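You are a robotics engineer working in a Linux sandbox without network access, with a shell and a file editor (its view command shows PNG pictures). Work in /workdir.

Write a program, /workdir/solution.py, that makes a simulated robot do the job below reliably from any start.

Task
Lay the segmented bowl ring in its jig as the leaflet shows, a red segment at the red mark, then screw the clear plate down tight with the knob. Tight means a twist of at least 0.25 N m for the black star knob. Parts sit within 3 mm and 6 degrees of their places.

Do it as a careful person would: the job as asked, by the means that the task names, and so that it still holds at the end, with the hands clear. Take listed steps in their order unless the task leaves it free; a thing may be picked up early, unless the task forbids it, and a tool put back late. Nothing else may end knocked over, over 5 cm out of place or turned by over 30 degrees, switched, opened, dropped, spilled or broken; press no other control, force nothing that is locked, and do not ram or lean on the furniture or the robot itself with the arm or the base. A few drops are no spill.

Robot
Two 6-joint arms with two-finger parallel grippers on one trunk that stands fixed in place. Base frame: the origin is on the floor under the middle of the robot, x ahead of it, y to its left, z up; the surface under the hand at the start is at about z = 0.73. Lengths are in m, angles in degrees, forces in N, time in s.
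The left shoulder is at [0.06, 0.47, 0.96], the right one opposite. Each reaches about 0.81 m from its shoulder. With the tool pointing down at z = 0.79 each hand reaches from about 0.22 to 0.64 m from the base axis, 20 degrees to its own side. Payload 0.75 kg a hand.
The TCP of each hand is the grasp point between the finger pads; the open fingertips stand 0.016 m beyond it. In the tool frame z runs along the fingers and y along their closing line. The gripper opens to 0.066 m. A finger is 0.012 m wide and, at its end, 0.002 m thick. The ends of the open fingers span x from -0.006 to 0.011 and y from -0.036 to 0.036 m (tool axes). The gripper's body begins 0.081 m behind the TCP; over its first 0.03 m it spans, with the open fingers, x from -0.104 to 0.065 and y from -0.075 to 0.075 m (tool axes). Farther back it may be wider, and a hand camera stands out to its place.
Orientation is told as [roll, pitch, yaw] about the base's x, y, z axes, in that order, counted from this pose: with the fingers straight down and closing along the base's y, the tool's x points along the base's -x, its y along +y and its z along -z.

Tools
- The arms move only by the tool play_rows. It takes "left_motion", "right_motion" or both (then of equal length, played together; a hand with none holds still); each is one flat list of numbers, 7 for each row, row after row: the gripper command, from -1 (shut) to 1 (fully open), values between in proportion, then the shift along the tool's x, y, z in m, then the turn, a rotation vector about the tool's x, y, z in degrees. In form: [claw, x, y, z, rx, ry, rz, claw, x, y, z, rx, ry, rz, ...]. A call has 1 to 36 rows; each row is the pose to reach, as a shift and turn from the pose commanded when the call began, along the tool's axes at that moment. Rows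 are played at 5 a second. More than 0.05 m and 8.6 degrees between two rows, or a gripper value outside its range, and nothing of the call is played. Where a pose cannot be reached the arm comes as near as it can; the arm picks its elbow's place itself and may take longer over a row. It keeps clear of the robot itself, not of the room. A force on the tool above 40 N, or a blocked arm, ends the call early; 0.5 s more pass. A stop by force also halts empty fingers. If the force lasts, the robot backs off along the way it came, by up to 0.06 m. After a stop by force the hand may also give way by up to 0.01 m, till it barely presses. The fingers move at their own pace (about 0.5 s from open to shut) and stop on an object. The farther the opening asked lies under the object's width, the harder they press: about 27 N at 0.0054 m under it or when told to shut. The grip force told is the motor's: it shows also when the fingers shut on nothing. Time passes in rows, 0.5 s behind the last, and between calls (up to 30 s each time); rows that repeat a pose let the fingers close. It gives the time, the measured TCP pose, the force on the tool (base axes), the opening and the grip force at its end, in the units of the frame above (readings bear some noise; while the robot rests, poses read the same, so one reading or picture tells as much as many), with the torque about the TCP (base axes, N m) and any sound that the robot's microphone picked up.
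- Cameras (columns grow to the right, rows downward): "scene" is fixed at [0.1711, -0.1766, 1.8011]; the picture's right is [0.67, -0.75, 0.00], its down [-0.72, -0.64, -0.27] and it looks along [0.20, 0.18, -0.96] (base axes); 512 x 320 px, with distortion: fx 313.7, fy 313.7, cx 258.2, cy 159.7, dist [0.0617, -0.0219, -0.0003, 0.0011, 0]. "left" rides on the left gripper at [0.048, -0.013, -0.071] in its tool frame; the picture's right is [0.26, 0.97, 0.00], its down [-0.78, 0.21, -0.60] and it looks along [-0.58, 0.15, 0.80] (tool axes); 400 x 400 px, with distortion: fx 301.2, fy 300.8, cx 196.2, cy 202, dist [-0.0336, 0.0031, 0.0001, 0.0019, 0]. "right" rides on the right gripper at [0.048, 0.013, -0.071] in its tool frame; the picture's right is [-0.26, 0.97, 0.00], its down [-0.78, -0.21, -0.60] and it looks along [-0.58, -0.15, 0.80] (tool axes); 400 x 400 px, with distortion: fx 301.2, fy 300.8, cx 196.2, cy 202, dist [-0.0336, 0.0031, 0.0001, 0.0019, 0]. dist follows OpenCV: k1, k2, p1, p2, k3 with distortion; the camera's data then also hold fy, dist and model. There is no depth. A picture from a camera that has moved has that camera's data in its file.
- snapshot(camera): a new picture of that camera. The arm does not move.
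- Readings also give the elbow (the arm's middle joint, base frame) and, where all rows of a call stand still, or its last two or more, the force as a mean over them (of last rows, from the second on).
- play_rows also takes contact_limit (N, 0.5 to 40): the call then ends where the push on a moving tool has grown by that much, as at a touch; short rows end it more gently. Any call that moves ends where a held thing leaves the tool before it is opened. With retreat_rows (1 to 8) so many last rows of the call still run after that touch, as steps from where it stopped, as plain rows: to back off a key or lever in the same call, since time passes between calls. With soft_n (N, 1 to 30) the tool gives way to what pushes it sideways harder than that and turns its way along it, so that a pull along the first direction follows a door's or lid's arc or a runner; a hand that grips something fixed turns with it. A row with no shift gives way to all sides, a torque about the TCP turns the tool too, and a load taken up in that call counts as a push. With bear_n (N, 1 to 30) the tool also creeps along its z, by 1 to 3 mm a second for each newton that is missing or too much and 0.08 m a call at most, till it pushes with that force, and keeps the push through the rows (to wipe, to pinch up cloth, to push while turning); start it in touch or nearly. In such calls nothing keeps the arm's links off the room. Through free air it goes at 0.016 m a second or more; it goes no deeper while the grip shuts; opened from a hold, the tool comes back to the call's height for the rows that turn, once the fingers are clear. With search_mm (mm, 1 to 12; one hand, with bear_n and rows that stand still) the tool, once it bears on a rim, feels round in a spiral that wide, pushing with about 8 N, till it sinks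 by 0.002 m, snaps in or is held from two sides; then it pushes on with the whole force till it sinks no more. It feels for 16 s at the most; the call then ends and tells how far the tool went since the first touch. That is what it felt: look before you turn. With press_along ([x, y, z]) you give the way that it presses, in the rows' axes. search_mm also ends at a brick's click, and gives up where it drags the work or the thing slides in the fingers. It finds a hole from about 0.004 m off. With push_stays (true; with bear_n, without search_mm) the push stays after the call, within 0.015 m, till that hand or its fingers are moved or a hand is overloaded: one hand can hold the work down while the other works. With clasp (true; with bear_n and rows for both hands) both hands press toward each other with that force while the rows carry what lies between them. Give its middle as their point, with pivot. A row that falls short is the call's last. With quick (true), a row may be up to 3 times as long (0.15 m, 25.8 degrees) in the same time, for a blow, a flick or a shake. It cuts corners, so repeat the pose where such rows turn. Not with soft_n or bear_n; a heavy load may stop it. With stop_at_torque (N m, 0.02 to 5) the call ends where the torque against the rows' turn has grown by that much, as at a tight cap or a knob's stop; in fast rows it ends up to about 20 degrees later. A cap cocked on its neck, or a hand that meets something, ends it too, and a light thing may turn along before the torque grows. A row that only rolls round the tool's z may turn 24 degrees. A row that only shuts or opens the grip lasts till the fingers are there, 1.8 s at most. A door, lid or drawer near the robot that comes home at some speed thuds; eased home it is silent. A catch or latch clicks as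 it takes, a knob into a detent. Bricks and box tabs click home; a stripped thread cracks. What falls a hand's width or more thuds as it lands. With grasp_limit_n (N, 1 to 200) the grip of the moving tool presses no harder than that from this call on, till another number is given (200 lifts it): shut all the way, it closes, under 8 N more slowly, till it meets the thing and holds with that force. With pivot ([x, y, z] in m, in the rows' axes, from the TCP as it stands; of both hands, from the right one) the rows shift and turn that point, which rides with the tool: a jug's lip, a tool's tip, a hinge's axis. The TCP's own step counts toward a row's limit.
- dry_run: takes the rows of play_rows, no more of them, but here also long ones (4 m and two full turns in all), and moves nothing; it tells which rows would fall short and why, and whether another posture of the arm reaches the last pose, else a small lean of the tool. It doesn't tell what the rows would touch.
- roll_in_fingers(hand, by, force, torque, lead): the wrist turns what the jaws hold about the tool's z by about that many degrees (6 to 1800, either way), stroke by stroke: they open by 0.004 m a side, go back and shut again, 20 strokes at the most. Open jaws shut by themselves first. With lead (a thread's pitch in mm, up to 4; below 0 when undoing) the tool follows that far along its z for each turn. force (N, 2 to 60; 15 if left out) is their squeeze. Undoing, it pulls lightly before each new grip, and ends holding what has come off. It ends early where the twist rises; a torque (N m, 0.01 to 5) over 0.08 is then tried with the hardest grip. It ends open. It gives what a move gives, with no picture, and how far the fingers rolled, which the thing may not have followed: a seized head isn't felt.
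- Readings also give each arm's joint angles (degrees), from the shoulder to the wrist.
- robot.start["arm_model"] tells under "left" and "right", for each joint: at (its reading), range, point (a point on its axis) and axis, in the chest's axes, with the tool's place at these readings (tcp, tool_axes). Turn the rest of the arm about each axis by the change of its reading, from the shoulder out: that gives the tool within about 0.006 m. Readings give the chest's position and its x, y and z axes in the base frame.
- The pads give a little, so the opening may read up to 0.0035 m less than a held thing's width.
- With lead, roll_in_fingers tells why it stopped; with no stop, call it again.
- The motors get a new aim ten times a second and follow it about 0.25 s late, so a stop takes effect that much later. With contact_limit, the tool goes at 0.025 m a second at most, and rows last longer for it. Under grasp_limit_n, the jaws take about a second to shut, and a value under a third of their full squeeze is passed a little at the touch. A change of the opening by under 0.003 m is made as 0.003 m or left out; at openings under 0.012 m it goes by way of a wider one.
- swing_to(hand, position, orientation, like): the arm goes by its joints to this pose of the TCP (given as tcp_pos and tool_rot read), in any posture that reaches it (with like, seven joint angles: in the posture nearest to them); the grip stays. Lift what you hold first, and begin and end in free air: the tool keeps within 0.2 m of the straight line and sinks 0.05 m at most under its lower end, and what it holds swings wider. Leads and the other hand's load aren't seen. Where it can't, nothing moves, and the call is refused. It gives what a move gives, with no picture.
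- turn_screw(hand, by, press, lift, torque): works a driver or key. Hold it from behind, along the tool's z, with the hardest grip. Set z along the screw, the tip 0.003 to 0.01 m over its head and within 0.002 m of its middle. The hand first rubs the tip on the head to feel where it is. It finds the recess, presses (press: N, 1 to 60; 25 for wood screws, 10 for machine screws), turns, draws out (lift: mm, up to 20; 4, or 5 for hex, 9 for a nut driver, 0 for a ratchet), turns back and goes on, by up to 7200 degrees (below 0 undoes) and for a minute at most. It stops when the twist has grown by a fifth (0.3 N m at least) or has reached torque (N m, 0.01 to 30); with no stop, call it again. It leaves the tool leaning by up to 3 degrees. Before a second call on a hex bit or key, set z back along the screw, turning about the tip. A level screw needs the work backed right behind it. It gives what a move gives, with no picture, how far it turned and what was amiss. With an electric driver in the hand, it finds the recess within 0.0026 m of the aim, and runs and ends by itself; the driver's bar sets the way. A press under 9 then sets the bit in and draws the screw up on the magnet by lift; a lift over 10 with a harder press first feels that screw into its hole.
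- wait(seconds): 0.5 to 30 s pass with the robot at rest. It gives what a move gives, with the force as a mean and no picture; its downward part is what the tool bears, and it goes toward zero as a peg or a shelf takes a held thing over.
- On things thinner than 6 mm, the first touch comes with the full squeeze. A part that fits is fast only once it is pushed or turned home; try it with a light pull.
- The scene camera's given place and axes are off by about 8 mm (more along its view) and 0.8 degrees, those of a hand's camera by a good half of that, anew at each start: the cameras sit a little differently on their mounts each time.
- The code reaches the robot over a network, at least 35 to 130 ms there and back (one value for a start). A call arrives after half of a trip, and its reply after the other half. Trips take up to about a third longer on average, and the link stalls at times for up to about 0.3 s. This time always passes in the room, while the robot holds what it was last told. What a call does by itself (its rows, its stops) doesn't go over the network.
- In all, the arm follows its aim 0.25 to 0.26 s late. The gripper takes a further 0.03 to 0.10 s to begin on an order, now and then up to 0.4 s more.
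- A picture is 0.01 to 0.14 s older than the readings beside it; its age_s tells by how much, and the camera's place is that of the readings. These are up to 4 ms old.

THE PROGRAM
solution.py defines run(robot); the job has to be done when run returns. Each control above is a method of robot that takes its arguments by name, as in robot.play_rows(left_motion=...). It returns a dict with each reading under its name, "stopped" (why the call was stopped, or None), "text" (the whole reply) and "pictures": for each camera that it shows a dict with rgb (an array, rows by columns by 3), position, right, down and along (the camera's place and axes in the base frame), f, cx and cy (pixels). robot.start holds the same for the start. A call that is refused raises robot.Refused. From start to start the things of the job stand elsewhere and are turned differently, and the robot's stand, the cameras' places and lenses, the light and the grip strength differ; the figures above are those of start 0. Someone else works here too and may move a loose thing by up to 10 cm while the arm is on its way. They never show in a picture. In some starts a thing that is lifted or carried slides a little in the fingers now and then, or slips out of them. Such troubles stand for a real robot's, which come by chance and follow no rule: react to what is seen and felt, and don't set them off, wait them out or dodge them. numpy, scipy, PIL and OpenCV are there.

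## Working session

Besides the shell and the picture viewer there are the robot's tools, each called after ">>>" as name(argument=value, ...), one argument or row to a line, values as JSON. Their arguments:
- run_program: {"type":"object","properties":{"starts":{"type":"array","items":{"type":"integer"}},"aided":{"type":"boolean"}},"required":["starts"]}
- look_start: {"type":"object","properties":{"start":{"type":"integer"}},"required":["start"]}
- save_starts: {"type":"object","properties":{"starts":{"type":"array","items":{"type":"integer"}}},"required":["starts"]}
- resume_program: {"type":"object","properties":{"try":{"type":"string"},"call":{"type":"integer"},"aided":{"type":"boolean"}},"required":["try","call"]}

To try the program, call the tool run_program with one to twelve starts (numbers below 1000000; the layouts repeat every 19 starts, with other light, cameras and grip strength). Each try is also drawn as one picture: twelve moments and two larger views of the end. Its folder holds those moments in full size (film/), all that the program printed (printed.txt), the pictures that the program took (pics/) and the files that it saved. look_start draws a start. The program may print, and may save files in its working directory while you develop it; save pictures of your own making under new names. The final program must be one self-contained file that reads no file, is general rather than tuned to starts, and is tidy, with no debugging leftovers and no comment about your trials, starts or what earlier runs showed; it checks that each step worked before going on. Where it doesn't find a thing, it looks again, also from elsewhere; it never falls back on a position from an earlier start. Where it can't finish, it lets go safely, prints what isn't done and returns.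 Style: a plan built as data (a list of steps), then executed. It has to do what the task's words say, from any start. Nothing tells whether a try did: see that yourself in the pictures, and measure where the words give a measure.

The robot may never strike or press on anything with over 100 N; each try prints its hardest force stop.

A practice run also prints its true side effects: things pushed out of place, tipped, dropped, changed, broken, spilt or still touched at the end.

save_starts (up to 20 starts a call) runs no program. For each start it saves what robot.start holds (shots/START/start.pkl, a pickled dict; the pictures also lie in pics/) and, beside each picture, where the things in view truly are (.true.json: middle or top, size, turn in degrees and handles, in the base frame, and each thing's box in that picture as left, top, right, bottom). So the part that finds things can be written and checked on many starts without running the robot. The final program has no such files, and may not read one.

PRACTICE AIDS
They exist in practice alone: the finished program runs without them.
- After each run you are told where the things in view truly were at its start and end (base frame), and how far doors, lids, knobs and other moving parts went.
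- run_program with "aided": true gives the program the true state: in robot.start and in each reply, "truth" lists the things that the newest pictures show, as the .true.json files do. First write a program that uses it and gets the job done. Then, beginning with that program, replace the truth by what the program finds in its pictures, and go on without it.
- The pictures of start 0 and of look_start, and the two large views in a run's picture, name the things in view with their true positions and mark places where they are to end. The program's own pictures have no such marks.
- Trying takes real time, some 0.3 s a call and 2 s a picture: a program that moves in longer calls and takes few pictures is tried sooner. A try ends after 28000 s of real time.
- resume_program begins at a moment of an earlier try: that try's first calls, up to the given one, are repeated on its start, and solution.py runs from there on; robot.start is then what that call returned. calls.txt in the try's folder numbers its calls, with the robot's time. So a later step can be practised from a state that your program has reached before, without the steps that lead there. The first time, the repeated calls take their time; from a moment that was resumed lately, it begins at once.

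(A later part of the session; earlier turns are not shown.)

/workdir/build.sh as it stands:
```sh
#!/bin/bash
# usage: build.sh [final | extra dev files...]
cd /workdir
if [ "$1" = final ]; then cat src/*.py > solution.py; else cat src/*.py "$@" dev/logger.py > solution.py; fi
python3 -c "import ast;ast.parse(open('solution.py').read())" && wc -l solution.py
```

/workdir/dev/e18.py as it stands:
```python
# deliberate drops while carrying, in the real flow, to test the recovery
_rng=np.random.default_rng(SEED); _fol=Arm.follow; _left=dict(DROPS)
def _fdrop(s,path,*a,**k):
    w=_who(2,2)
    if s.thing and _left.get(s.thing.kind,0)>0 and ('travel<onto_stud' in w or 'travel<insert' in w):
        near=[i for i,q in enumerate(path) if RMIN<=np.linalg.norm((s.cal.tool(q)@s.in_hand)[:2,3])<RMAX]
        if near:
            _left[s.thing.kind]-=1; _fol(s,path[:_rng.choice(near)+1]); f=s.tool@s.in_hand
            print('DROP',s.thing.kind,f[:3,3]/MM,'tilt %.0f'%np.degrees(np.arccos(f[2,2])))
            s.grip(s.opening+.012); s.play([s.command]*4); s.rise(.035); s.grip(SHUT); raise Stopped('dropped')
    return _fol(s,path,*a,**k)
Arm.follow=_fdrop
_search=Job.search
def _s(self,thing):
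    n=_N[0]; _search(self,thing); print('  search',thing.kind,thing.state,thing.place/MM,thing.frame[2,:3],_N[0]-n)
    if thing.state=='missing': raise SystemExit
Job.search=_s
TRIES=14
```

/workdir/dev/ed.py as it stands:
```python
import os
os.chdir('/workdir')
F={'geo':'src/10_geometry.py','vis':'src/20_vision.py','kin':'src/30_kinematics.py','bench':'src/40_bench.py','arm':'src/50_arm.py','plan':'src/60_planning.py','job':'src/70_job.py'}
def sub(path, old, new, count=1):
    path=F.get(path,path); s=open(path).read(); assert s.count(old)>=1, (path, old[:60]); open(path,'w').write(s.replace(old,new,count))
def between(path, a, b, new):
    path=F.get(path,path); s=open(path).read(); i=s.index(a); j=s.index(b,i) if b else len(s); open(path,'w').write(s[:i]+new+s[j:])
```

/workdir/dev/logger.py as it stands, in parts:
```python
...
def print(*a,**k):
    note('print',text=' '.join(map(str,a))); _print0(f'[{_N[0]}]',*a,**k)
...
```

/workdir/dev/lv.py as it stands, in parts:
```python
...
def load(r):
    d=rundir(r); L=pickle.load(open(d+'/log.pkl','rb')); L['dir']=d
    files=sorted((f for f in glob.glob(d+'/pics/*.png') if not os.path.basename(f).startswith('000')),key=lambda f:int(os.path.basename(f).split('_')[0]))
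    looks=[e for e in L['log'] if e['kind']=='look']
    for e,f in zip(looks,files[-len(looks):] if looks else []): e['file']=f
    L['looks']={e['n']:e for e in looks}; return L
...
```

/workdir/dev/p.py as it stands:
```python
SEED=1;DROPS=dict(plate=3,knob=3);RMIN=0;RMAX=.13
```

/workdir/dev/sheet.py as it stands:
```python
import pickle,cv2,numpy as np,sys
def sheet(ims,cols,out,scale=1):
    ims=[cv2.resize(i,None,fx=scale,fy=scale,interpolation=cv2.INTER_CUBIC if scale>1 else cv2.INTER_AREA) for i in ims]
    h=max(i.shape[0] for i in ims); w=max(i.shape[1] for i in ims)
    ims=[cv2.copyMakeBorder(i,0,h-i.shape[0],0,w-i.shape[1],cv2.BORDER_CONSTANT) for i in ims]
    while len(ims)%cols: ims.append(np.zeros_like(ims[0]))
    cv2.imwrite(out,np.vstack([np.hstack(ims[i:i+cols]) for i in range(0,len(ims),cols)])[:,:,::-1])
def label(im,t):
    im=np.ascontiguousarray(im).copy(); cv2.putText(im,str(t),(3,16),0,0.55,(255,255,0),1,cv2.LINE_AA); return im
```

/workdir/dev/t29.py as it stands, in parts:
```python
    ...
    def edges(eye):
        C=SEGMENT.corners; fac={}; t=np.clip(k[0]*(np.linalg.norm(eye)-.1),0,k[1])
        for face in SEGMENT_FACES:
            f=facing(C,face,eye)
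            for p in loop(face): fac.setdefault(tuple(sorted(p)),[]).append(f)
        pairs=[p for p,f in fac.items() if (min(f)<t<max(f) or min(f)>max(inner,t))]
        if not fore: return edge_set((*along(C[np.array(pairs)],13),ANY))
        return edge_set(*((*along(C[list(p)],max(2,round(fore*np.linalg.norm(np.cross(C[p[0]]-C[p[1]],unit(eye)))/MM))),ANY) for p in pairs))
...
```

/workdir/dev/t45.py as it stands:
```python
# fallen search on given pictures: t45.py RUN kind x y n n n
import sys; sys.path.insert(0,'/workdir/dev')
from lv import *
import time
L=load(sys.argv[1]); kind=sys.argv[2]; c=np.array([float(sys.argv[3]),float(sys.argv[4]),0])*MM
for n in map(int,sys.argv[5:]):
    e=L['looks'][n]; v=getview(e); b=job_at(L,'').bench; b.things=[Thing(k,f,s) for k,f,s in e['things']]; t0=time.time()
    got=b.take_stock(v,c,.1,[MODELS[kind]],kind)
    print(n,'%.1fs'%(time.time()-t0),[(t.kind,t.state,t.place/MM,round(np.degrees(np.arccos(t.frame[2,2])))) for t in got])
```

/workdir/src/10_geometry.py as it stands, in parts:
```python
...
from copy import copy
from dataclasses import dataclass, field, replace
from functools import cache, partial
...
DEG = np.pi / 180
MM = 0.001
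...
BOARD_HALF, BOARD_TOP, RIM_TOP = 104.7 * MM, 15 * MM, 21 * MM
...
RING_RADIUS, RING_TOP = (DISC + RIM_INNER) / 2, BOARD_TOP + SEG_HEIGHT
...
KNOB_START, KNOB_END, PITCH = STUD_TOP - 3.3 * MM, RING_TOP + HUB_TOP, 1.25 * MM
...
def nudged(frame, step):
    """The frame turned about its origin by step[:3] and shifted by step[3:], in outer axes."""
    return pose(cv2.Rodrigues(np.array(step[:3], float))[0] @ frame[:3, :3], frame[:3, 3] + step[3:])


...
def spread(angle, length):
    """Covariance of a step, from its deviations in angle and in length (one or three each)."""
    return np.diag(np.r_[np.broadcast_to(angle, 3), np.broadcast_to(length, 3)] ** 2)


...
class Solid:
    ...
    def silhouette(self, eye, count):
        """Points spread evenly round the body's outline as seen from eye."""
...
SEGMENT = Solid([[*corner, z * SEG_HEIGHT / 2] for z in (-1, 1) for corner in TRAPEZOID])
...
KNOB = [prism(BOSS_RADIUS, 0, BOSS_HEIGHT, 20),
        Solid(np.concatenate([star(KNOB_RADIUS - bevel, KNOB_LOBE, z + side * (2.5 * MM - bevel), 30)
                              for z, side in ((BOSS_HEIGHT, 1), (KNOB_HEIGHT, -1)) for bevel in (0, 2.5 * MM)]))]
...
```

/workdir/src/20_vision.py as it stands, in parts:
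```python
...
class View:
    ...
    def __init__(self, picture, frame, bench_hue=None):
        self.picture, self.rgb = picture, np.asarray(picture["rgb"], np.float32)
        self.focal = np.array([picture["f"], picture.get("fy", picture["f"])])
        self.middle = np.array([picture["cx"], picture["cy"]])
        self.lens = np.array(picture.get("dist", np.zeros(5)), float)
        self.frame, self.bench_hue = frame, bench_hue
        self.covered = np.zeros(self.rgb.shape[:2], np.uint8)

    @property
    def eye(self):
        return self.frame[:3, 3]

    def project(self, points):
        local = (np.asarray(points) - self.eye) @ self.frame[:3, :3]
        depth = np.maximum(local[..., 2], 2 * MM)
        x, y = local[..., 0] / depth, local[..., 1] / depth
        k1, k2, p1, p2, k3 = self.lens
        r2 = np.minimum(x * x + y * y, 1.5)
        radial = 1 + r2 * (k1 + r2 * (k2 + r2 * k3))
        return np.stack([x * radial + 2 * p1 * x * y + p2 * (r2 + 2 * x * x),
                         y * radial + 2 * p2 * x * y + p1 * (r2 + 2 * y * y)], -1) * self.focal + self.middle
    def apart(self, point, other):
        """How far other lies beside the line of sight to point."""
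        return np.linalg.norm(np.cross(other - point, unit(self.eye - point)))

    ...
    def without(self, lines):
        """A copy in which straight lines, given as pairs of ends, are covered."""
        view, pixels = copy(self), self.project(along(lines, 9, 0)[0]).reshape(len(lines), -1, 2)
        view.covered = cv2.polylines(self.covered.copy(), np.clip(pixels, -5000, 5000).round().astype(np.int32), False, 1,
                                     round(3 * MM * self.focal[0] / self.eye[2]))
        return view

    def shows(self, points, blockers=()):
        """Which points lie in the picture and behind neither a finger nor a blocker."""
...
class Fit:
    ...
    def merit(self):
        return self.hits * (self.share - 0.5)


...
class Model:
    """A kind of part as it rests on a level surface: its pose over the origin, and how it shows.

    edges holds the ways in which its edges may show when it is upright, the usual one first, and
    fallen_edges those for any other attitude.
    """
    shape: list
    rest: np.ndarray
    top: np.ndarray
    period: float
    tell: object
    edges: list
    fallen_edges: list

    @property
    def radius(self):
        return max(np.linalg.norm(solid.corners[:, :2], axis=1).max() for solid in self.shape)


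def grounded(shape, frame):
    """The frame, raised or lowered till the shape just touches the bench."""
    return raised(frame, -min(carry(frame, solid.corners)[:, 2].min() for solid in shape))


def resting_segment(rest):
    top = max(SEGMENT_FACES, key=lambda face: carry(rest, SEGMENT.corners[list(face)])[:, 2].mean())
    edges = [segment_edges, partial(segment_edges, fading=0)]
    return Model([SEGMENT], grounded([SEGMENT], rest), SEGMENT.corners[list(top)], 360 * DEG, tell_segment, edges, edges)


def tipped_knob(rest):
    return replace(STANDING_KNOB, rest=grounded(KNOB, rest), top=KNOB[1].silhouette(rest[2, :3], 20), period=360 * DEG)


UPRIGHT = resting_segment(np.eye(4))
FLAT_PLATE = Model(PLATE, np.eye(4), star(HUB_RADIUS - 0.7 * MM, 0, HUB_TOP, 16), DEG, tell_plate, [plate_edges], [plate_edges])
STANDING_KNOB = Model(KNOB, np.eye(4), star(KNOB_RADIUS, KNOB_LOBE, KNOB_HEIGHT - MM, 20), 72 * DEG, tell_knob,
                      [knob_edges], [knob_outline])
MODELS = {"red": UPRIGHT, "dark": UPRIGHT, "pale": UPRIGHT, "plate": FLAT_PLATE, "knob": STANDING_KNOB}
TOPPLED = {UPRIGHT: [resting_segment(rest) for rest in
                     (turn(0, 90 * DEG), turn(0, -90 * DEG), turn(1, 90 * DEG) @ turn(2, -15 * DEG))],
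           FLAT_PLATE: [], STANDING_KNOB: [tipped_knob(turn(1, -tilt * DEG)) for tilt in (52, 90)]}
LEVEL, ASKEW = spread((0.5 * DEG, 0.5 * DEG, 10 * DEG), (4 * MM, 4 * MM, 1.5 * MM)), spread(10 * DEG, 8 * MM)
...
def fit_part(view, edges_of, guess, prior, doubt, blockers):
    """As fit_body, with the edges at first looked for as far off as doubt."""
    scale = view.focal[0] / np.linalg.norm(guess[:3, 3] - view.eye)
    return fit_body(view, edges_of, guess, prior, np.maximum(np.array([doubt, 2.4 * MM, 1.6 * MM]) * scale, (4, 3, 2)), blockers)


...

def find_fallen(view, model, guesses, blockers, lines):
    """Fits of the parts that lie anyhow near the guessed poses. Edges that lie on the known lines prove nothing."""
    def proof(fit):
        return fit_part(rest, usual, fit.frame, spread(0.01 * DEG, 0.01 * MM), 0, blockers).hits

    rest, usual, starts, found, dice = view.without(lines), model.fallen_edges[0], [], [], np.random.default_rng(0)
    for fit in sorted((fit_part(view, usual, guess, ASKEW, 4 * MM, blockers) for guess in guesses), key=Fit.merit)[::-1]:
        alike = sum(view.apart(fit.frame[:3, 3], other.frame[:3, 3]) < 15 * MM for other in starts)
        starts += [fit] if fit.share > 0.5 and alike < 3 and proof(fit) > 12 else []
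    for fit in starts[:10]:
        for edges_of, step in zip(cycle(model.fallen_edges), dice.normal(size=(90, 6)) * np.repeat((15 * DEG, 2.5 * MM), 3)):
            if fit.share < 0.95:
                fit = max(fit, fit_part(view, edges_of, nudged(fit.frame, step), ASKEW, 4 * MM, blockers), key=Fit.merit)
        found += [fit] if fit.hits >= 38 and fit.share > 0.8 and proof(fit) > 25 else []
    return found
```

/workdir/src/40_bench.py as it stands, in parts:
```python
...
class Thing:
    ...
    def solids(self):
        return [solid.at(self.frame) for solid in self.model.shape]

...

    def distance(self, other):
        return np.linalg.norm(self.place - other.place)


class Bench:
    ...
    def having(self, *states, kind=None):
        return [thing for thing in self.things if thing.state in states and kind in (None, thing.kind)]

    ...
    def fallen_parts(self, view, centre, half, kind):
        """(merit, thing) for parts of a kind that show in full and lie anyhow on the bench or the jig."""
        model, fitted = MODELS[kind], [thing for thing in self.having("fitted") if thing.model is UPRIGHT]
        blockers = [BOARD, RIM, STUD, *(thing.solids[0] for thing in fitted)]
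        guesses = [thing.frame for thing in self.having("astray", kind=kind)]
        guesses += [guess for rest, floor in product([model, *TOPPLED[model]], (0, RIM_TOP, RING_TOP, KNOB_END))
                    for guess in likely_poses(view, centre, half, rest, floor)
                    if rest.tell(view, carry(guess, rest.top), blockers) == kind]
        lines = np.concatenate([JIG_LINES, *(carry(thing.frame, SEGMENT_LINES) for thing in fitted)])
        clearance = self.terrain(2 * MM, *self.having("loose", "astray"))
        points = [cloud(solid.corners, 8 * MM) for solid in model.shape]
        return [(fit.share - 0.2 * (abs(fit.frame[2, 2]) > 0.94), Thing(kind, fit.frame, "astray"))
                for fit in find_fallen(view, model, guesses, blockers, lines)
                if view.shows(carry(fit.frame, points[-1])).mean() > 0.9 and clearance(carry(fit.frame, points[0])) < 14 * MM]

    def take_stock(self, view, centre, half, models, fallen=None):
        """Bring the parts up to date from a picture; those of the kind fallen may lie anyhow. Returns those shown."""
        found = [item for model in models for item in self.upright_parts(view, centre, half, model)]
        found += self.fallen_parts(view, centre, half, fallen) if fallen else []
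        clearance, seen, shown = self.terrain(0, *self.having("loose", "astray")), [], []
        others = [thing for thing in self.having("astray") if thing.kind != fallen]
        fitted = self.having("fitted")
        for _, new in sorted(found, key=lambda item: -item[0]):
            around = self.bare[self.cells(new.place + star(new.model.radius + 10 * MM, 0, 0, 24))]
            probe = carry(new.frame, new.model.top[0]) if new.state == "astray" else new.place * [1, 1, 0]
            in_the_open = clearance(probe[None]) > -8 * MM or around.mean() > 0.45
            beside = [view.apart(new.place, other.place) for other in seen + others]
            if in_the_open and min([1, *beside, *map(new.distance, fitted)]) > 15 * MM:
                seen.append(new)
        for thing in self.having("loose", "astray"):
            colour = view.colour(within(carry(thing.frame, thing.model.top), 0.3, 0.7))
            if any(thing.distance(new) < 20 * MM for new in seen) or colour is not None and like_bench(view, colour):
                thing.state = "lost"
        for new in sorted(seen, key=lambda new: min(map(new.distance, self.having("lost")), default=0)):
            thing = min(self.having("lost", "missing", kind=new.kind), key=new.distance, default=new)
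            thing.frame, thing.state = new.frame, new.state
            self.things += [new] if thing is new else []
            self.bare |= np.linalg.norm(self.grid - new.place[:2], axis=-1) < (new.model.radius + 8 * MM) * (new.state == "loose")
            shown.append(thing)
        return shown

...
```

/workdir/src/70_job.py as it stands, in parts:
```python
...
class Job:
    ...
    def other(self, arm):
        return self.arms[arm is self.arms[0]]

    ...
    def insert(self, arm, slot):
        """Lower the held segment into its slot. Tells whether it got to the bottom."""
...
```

```bash
cd /workdir && cat dev/t39.py; python3 dev/t39.py 041:480:0:0:75 041:486:0:0:75 041:538:0:0:75; python3 dev/lv.py 041 440 560 -g PRINT
```

```text
# crops around a point: t39.py RUN:n:x:y:z ...
import sys; sys.path.insert(0,'/workdir/dev')
from lv import *
ims=[]; cache={}
for a in sys.argv[1:]:
    r,n,*p=a.split(':'); L=cache.setdefault(r,None) or load(r); cache[r]=L; e=L['looks'][int(n)]; v=getview(e); P=np.array(p[:3],float)*MM; w=float(p[3]) if len(p)>3 else 80
    sc=400/(w*v.focal[0]*MM/np.linalg.norm(P-v.eye)); im=image(v,sc)
    fs=[f for f in L['log'] if f['kind']=='fit' and f['n']==int(n) and f['body']!='jig_edges' and len(f['pts']) and np.linalg.norm(f['pts'].mean(0)-v.project(P))<40]
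    if fs: f=max(fs,key=lambda f:f['share']); dots(im,f['pts'],sc,r=18); print(a,f['body'],f['hits'],round(f['share'],2))
    c=np.clip((v.project(P)*sc).astype(int),0,int(400*sc)); ims.append(label(np.ascontiguousarray(cv2.copyMakeBorder(im,200,200,200,200,0)[c[1]:c[1]+400,c[0]:c[0]+400]),a))
sheet(ims,min(4,len(ims)),'a.png')
041:480:0:0:75 knob_edges 80 1.0
041:486:0:0:75 knob_edges 75 0.94
041:538:0:0:75 knob_edges 79 0.99
451 PRINT over [0.08 0.69 0.15]
453 PRINT in [-0.83  0.76 -4.  ] [-0.52  0.89 -4.68]
454 PRINT lower 58 [-0.06 -0.04  0.06 -0.25 -0.32 -0.08]
455 PRINT lower 52 [ 0.07  0.03  0.01 -0.96  0.27 -1.27]
456 PRINT lower 46 [ 0.22  0.12  0.03 -0.98  0.64 -0.67]
457 PRINT lower 40 [ 0.05  0.15  0.1  -1.16  0.13 -1.15]
458 PRINT lower 36 [ 0.08  0.16  0.13 -1.14  0.33  0.86]
460 PRINT plate 0.7391304347826086 [-1.09  0.11 36.59]
472 PRINT DROP knob [ 0.19 -0.82 95.24] tilt 2
476 PRINT Trying again: dropped
538 PRINT   search knob astray [-2.47  1.38 63.85] [-0.02  0.13  0.99] 60
```

View /workdir/dev/a.png

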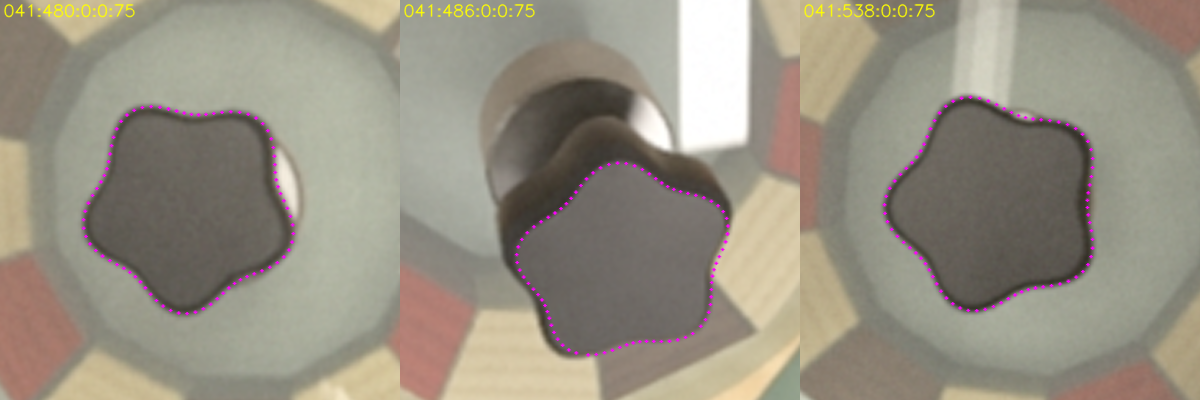

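```bash
cd /workdir && cat > /tmp/e2.py <<'EOF'
import sys; sys.path.insert(0,'/workdir/dev')
from ed import *
sub('vis','''    """A kind of part as it rests on a level surface: its pose over the origin, and how it shows.

    edges holds the ways in which its edges may show when it is upright, the usual one first, and
    fallen_edges those for any other attitude.
    """
''','''    """A part as it rests on a level surface: its pose over the origin, and how it shows.

    edges holds the ways in which its edges may show, the usual one first.
    """
''')
sub('vis','    fallen_edges: list\n','')
sub('vis','''    edges = [segment_edges, partial(segment_edges, fading=0)]
    return Model([SEGMENT], grounded([SEGMENT], rest), SEGMENT.corners[list(top)], 360 * DEG, tell_segment, edges, edges)
''','''    return Model([SEGMENT], grounded([SEGMENT], rest), SEGMENT.corners[list(top)], 360 * DEG, tell_segment,
                 [segment_edges, partial(segment_edges, fading=0)])
''')
sub('vis','''    return replace(STANDING_KNOB, rest=grounded(KNOB, rest), top=KNOB[1].silhouette(rest[2, :3], 20), period=360 * DEG)
''','''    return Model(KNOB, grounded(KNOB, rest), KNOB[1].silhouette(rest[2, :3], 20), 360 * DEG, tell_knob, [knob_outline])
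''')
sub('vis','[plate_edges], [plate_edges])','[plate_edges])')
sub('vis','''tell_knob,
                      [knob_edges], [knob_outline])''','tell_knob, [knob_edges])')
sub('geo','dataclass, field, replace','dataclass, field')
between('vis','def find_fallen(',None,'''def find_fallen(view, guesses, blockers, lines):
    """Fits of the parts that lie anyhow near the guesses, given as (model, pose). Edges on the known lines prove nothing."""
    def proof(fit, model):
        return fit_part(rest, model.edges[0], fit.frame, spread(0.01 * DEG, 0.01 * MM), 0, blockers).hits

    rest, starts, found, dice = view.without(lines), [], [], np.random.default_rng(0)
    rough = [(fit_part(view, model.edges[0], guess, ASKEW, 4 * MM, blockers), model) for model, guess in guesses]
    for fit, model in sorted(rough, key=lambda item: -item[0].merit()):
        alike = sum(view.apart(fit.frame[:3, 3], other.frame[:3, 3]) < 15 * MM for other, _ in starts)
        starts += [(fit, model)] if fit.share > 0.5 and alike < 3 and proof(fit, model) > 12 else []
    for fit, model in starts[:10]:
        for edges_of, step in zip(cycle(model.edges), dice.normal(size=(90, 6)) * np.repeat((15 * DEG, 2.5 * MM), 3)):
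            if fit.share < 0.95:
                fit = max(fit, fit_part(view, edges_of, nudged(fit.frame, step), ASKEW, 4 * MM, blockers), key=Fit.merit)
        found += [fit] if fit.hits >= 38 and fit.share > 0.8 and proof(fit, model) > 25 else []
    return found
''')
sub('bench','''        guesses = [thing.frame for thing in self.having("astray", kind=kind)]
        guesses += [guess for rest, floor in product([model, *TOPPLED[model]], (0, RIM_TOP, RING_TOP, KNOB_END))
''','''        rests = [model, *TOPPLED[model]]
        guesses = [(rest, thing.frame) for rest, thing in product(rests[:2], self.having("astray", kind=kind))]
        guesses += [(rest, guess) for rest, floor in product(rests, (0, RIM_TOP, RING_TOP, KNOB_END))
''')
sub('bench','find_fallen(view, model, guesses,','find_fallen(view, guesses,')
EOF
python3 /tmp/e2.py && ./build.sh && python3 dev/t45.py 041 knob -178 -6 572 613; python3 dev/t45.py 041 knob 0 0 480 486 538; python3 dev/t40.py 038 039 -v
echo "SEED=1;DROPS=dict(plate=0,knob=3);RMIN=0;RMAX=.13" > dev/p.py; python3 dev/resume.py 037_start58 "start_knob" - dev/p.py dev/e18.py
```

```text
1906 solution.py
572 8.7s [('knob', 'astray', array([-168.4,   -2. ,    1.6]), 51), ('knob', 'astray', array([-182.9,  -10.3,  -10.2]), 12)]
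613 3.3s [('knob', 'astray', array([-170.8,   -2. ,    3.9]), 51)]
480 4.6s [('knob', 'astray', array([ 1.6,  0.9, 63.4]), 3)]
486 6.3s [('knob', 'astray', array([ -6.8, -12.3,  51.5]), 3)]
538 3.2s [('knob', 'astray', array([-0.9,  1.7, 64. ]), 5)]
pics 60 s/pic 10.0
far  hit 59 miss 5 false 1 pos err [ 2.1  7.1 17.8] tilt err [ 1.4  4.8 88.8] bad 8
near hit 4 miss 0 false 0 pos err [1.1 3.7 4.6] tilt err [ 1.4  7.9 10.3] bad 1
hit 038:203:-48:-30:32 pale d 0.14 tilt 91 [ 0.4 -3.2 -3.3] 79
miss 038:249:56:-37:33 pale d 0.21 tilt 28
hit 038:270:-48:-30:32 pale d 0.24 tilt 91 [ 3.  -0.3  7.4] 89
miss 038:272:56:-37:33 pale d 0.18 tilt 28
false 038:272:52:33:12 pale d 0.18 tilt 0
miss 038:298:-48:-30:32 pale d 0.22 tilt 91
miss 038:319:56:-37:33 pale d 0.25 tilt 28
hit 039:158:-22:35:32 dark d 0.25 tilt 0 [0.4 1.7 6.9] 6
hit 039:160:-22:35:32 dark d 0.19 tilt 0 [ 1.8 -0.8 -7.1] 1
hit 039:163:-22:35:32 dark d 0.22 tilt 0 [ -3.8   0.2 -10.3] 3
hit 039:186:-92:48:26 pale d 0.21 tilt 0 [-7.4  3.  -9.4] 89
miss 039:210:-126:-3:16 pale d 0.21 tilt 90
hit 039:238:-134:-64:13 dark d 0.21 tilt 90 [ -7.2  -0.6 -16.3] 77
hit 039:315:47:-54:48 pale d 0.22 tilt 0 [ 0.2 -0.8 -6.1] 2
hit 039:362:55:16:34 pale d 0.21 tilt 90 [ 3.4 -6.1 -6.5] 71
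1927 solution.py
037_start58 call 353
```

```bash
cd /workdir && cat > /tmp/e3.py <<'EOF'
import sys; sys.path.insert(0,'/workdir/dev')
from ed import *
sub('bench','''    def distance(self, other):''','''    @property
    def middle(self):
        return self.solids[-1].corners.mean(axis=0)

    def distance(self, other):''')
sub('bench','view.apart(new.place, other.place)','view.apart(new.middle, other.middle)')
EOF
python3 /tmp/e3.py; python3 dev/t45.py 041 knob -178 -6 572; python3 dev/resume.py 037_start58 "start_knob" - dev/p.py dev/e18.py
```

```text
572 9.2s [('knob', 'astray', array([-168.4,   -2. ,    1.6]), 51)]
1931 solution.py
037_start58 call 353
```

>>> resume_program(
  try="037_start58",
  call=353,
  aided=true,
)

```text
start 58: the program ran to its end; ended at 1337 s after 133 calls; force stops 0; side effects: none; picture: runs/042_start58/film.png
truly, at the start (base frame, m): red segment middle [0.38, 0.241, 0.741], turned -134.0 degrees; pale segment middle [0.404, -0.244, 0.741], turned 80.0 degrees; dark segment middle [0.285, -0.012, 0.741], turned 150.0 degrees; pale segment middle [0.328, -0.231, 0.741], turned 175.0 degrees; red segment middle [0.406, -0.348, 0.741], turned 41.0 degrees; pale segment middle [0.291, 0.358, 0.741], turned 16.0 degrees; dark segment middle [0.252, -0.256, 0.741], turned -157.0 degrees; red segment middle [0.256, -0.413, 0.741], turned 157.0 degrees; pale segment middle [0.313, 0.238, 0.741], turned -138.0 degrees; dark segment middle [0.303, -0.331, 0.741], turned -88.0 degrees; clear press plate middle [0.549, 0.249, 0.742], turned 108.0 degrees; black star knob middle [0.468, -0.263, 0.742], turned 63.0 degrees; ring leaflet middle [0.634, -0.082, 0.863], turned -90.0 degrees; timber offcut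 middle [0.65, 0.19, 1.28], turned -94.0 degrees; timber offcut middle [0.65, 0.105, 1.282], turned -91.0 degrees; timber offcut middle [0.65, -0.065, 1.277], turned -85.0 degrees
truly, at the end (base frame, m): red segment middle [0.446, 0.003, 0.756], turned 150.0 degrees; pale segment middle [0.414, -0.112, 0.756], turned 0.0 degrees; red segment middle [0.353, -0.049, 0.756], turned -90.0 degrees; pale segment middle [0.415, 0.012, 0.756], turned -180.0 degrees; dark segment middle [0.384, 0.003, 0.756], turned -150.0 degrees; dark segment middle [0.384, -0.103, 0.756], turned -30.0 degrees; pale segment middle [0.362, -0.019, 0.756], turned -120.0 degrees; clear press plate middle [0.415, -0.051, 0.779], turned 52.0 degrees; black star knob middle [0.471, -0.059, 0.787], turned 145.0 degrees; dark wooden button middle [0.315, 0.53, 0.749], turned -90.0 degrees; brass cap nut middle [0.315, 0.575, 0.758], turned -90.0 degrees; brass ferrule middle [0.315, 0.622, 0.757], turned -90.0 degrees; fittings block middle [0.315, 0.6, 0.74], turned -90.0 degrees; pale cross head middle [0.465, 0.545, 0.753], turned -12.0 degrees; ring leaflet middle [0.634, -0.082, 0.863], turned -90.0 degrees; dark tapered head middle [0.495, 0.65, 0.767], turned -90.0 degrees
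[364] DROP knob [ 16.46 -30.45  83.76] tilt 2
[368] Trying again: dropped
[375]   search knob astray [ 20.24 -21.17  50.48] [0.74 0.25 0.63] 5
[392]   search knob loose [  34.83 -157.11   -2.61] [-0. -0.  1.] 2
[401] DROP knob [  8.84 -16.4   87.59] tilt 2
[405] Trying again: dropped
[486]   search knob missing [ 10.05 -15.79 124.55] [0.09 0.01 1.  ] 79
calls 486 t 1337.2 cpu 217
```

```bash
cd /workdir; python3 - <<'EOF'
import sys; sys.path.insert(0,'/workdir/dev')
from lv import *
L=load('042')
for n,e in L['looks'].items():
    if n>400:
        t=[t for t in e['truth'] if 'knob' in t['name']]
        if t and n<425: print(n,e['who'][:20],{k:t[0][k] for k in t[0] if k in('centre','tilt','yaw')})
EOF
python3 dev/t34.py 2>&1 | head -3; head -3 dev/t34.py
```

```text
409 look_at<looks<search {'centre': [0.471, -0.059, 0.787], 'yaw': 145.0, 'tilt': 180}
411 look_at<looks<search {'centre': [0.471, -0.059, 0.787], 'yaw': 145.0, 'tilt': 180}
413 look_at<looks<search {'centre': [0.471, -0.059, 0.787], 'yaw': 145.0, 'tilt': 180}
417 look_at<looks<search {'centre': [0.471, -0.059, 0.787], 'yaw': 145.0, 'tilt': 180}
421 look_at<looks<search {'centre': [0.471, -0.059, 0.787], 'yaw': 145.0, 'tilt': 180}
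423 look_at<looks<search {'centre': [0.471, -0.059, 0.787], 'yaw': 145.0, 'tilt': 180}
Traceback (most recent call last):
  File "/workdir/dev/t34.py", line 3, in <module>
    L=load(sys.argv[1]); P=np.array([*map(float,sys.argv[2:4]),22])*MM; lo,hi=map(int,sys.argv[4:6])
import sys; sys.path.insert(0,'/workdir/dev')
from lv import *
L=load(sys.argv[1]); P=np.array([*map(float,sys.argv[2:4]),22])*MM; lo,hi=map(int,sys.argv[4:6])
```

```bash
cd /workdir && python3 dev/t39.py 042:409:56:-9:57:90 042:411:56:-9:57:90 042:413:56:-9:57:90 042:417:56:-9:57:90
```

```text
042:409:56:-9:57:90 knob_edges 62 1.0
042:413:56:-9:57:90 knob_outline 8 1.0
042:417:56:-9:57:90 knob_outline 14 0.93
```

View /workdir/dev/a.png

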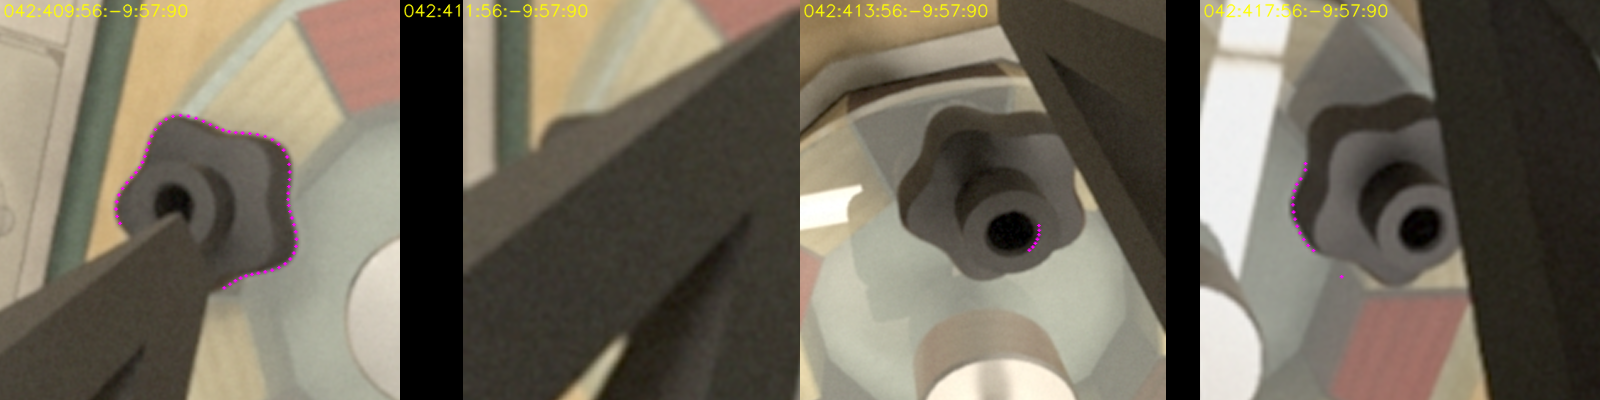

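```bash
cd /workdir && ./build.sh
```

```text
1910 solution.py
```

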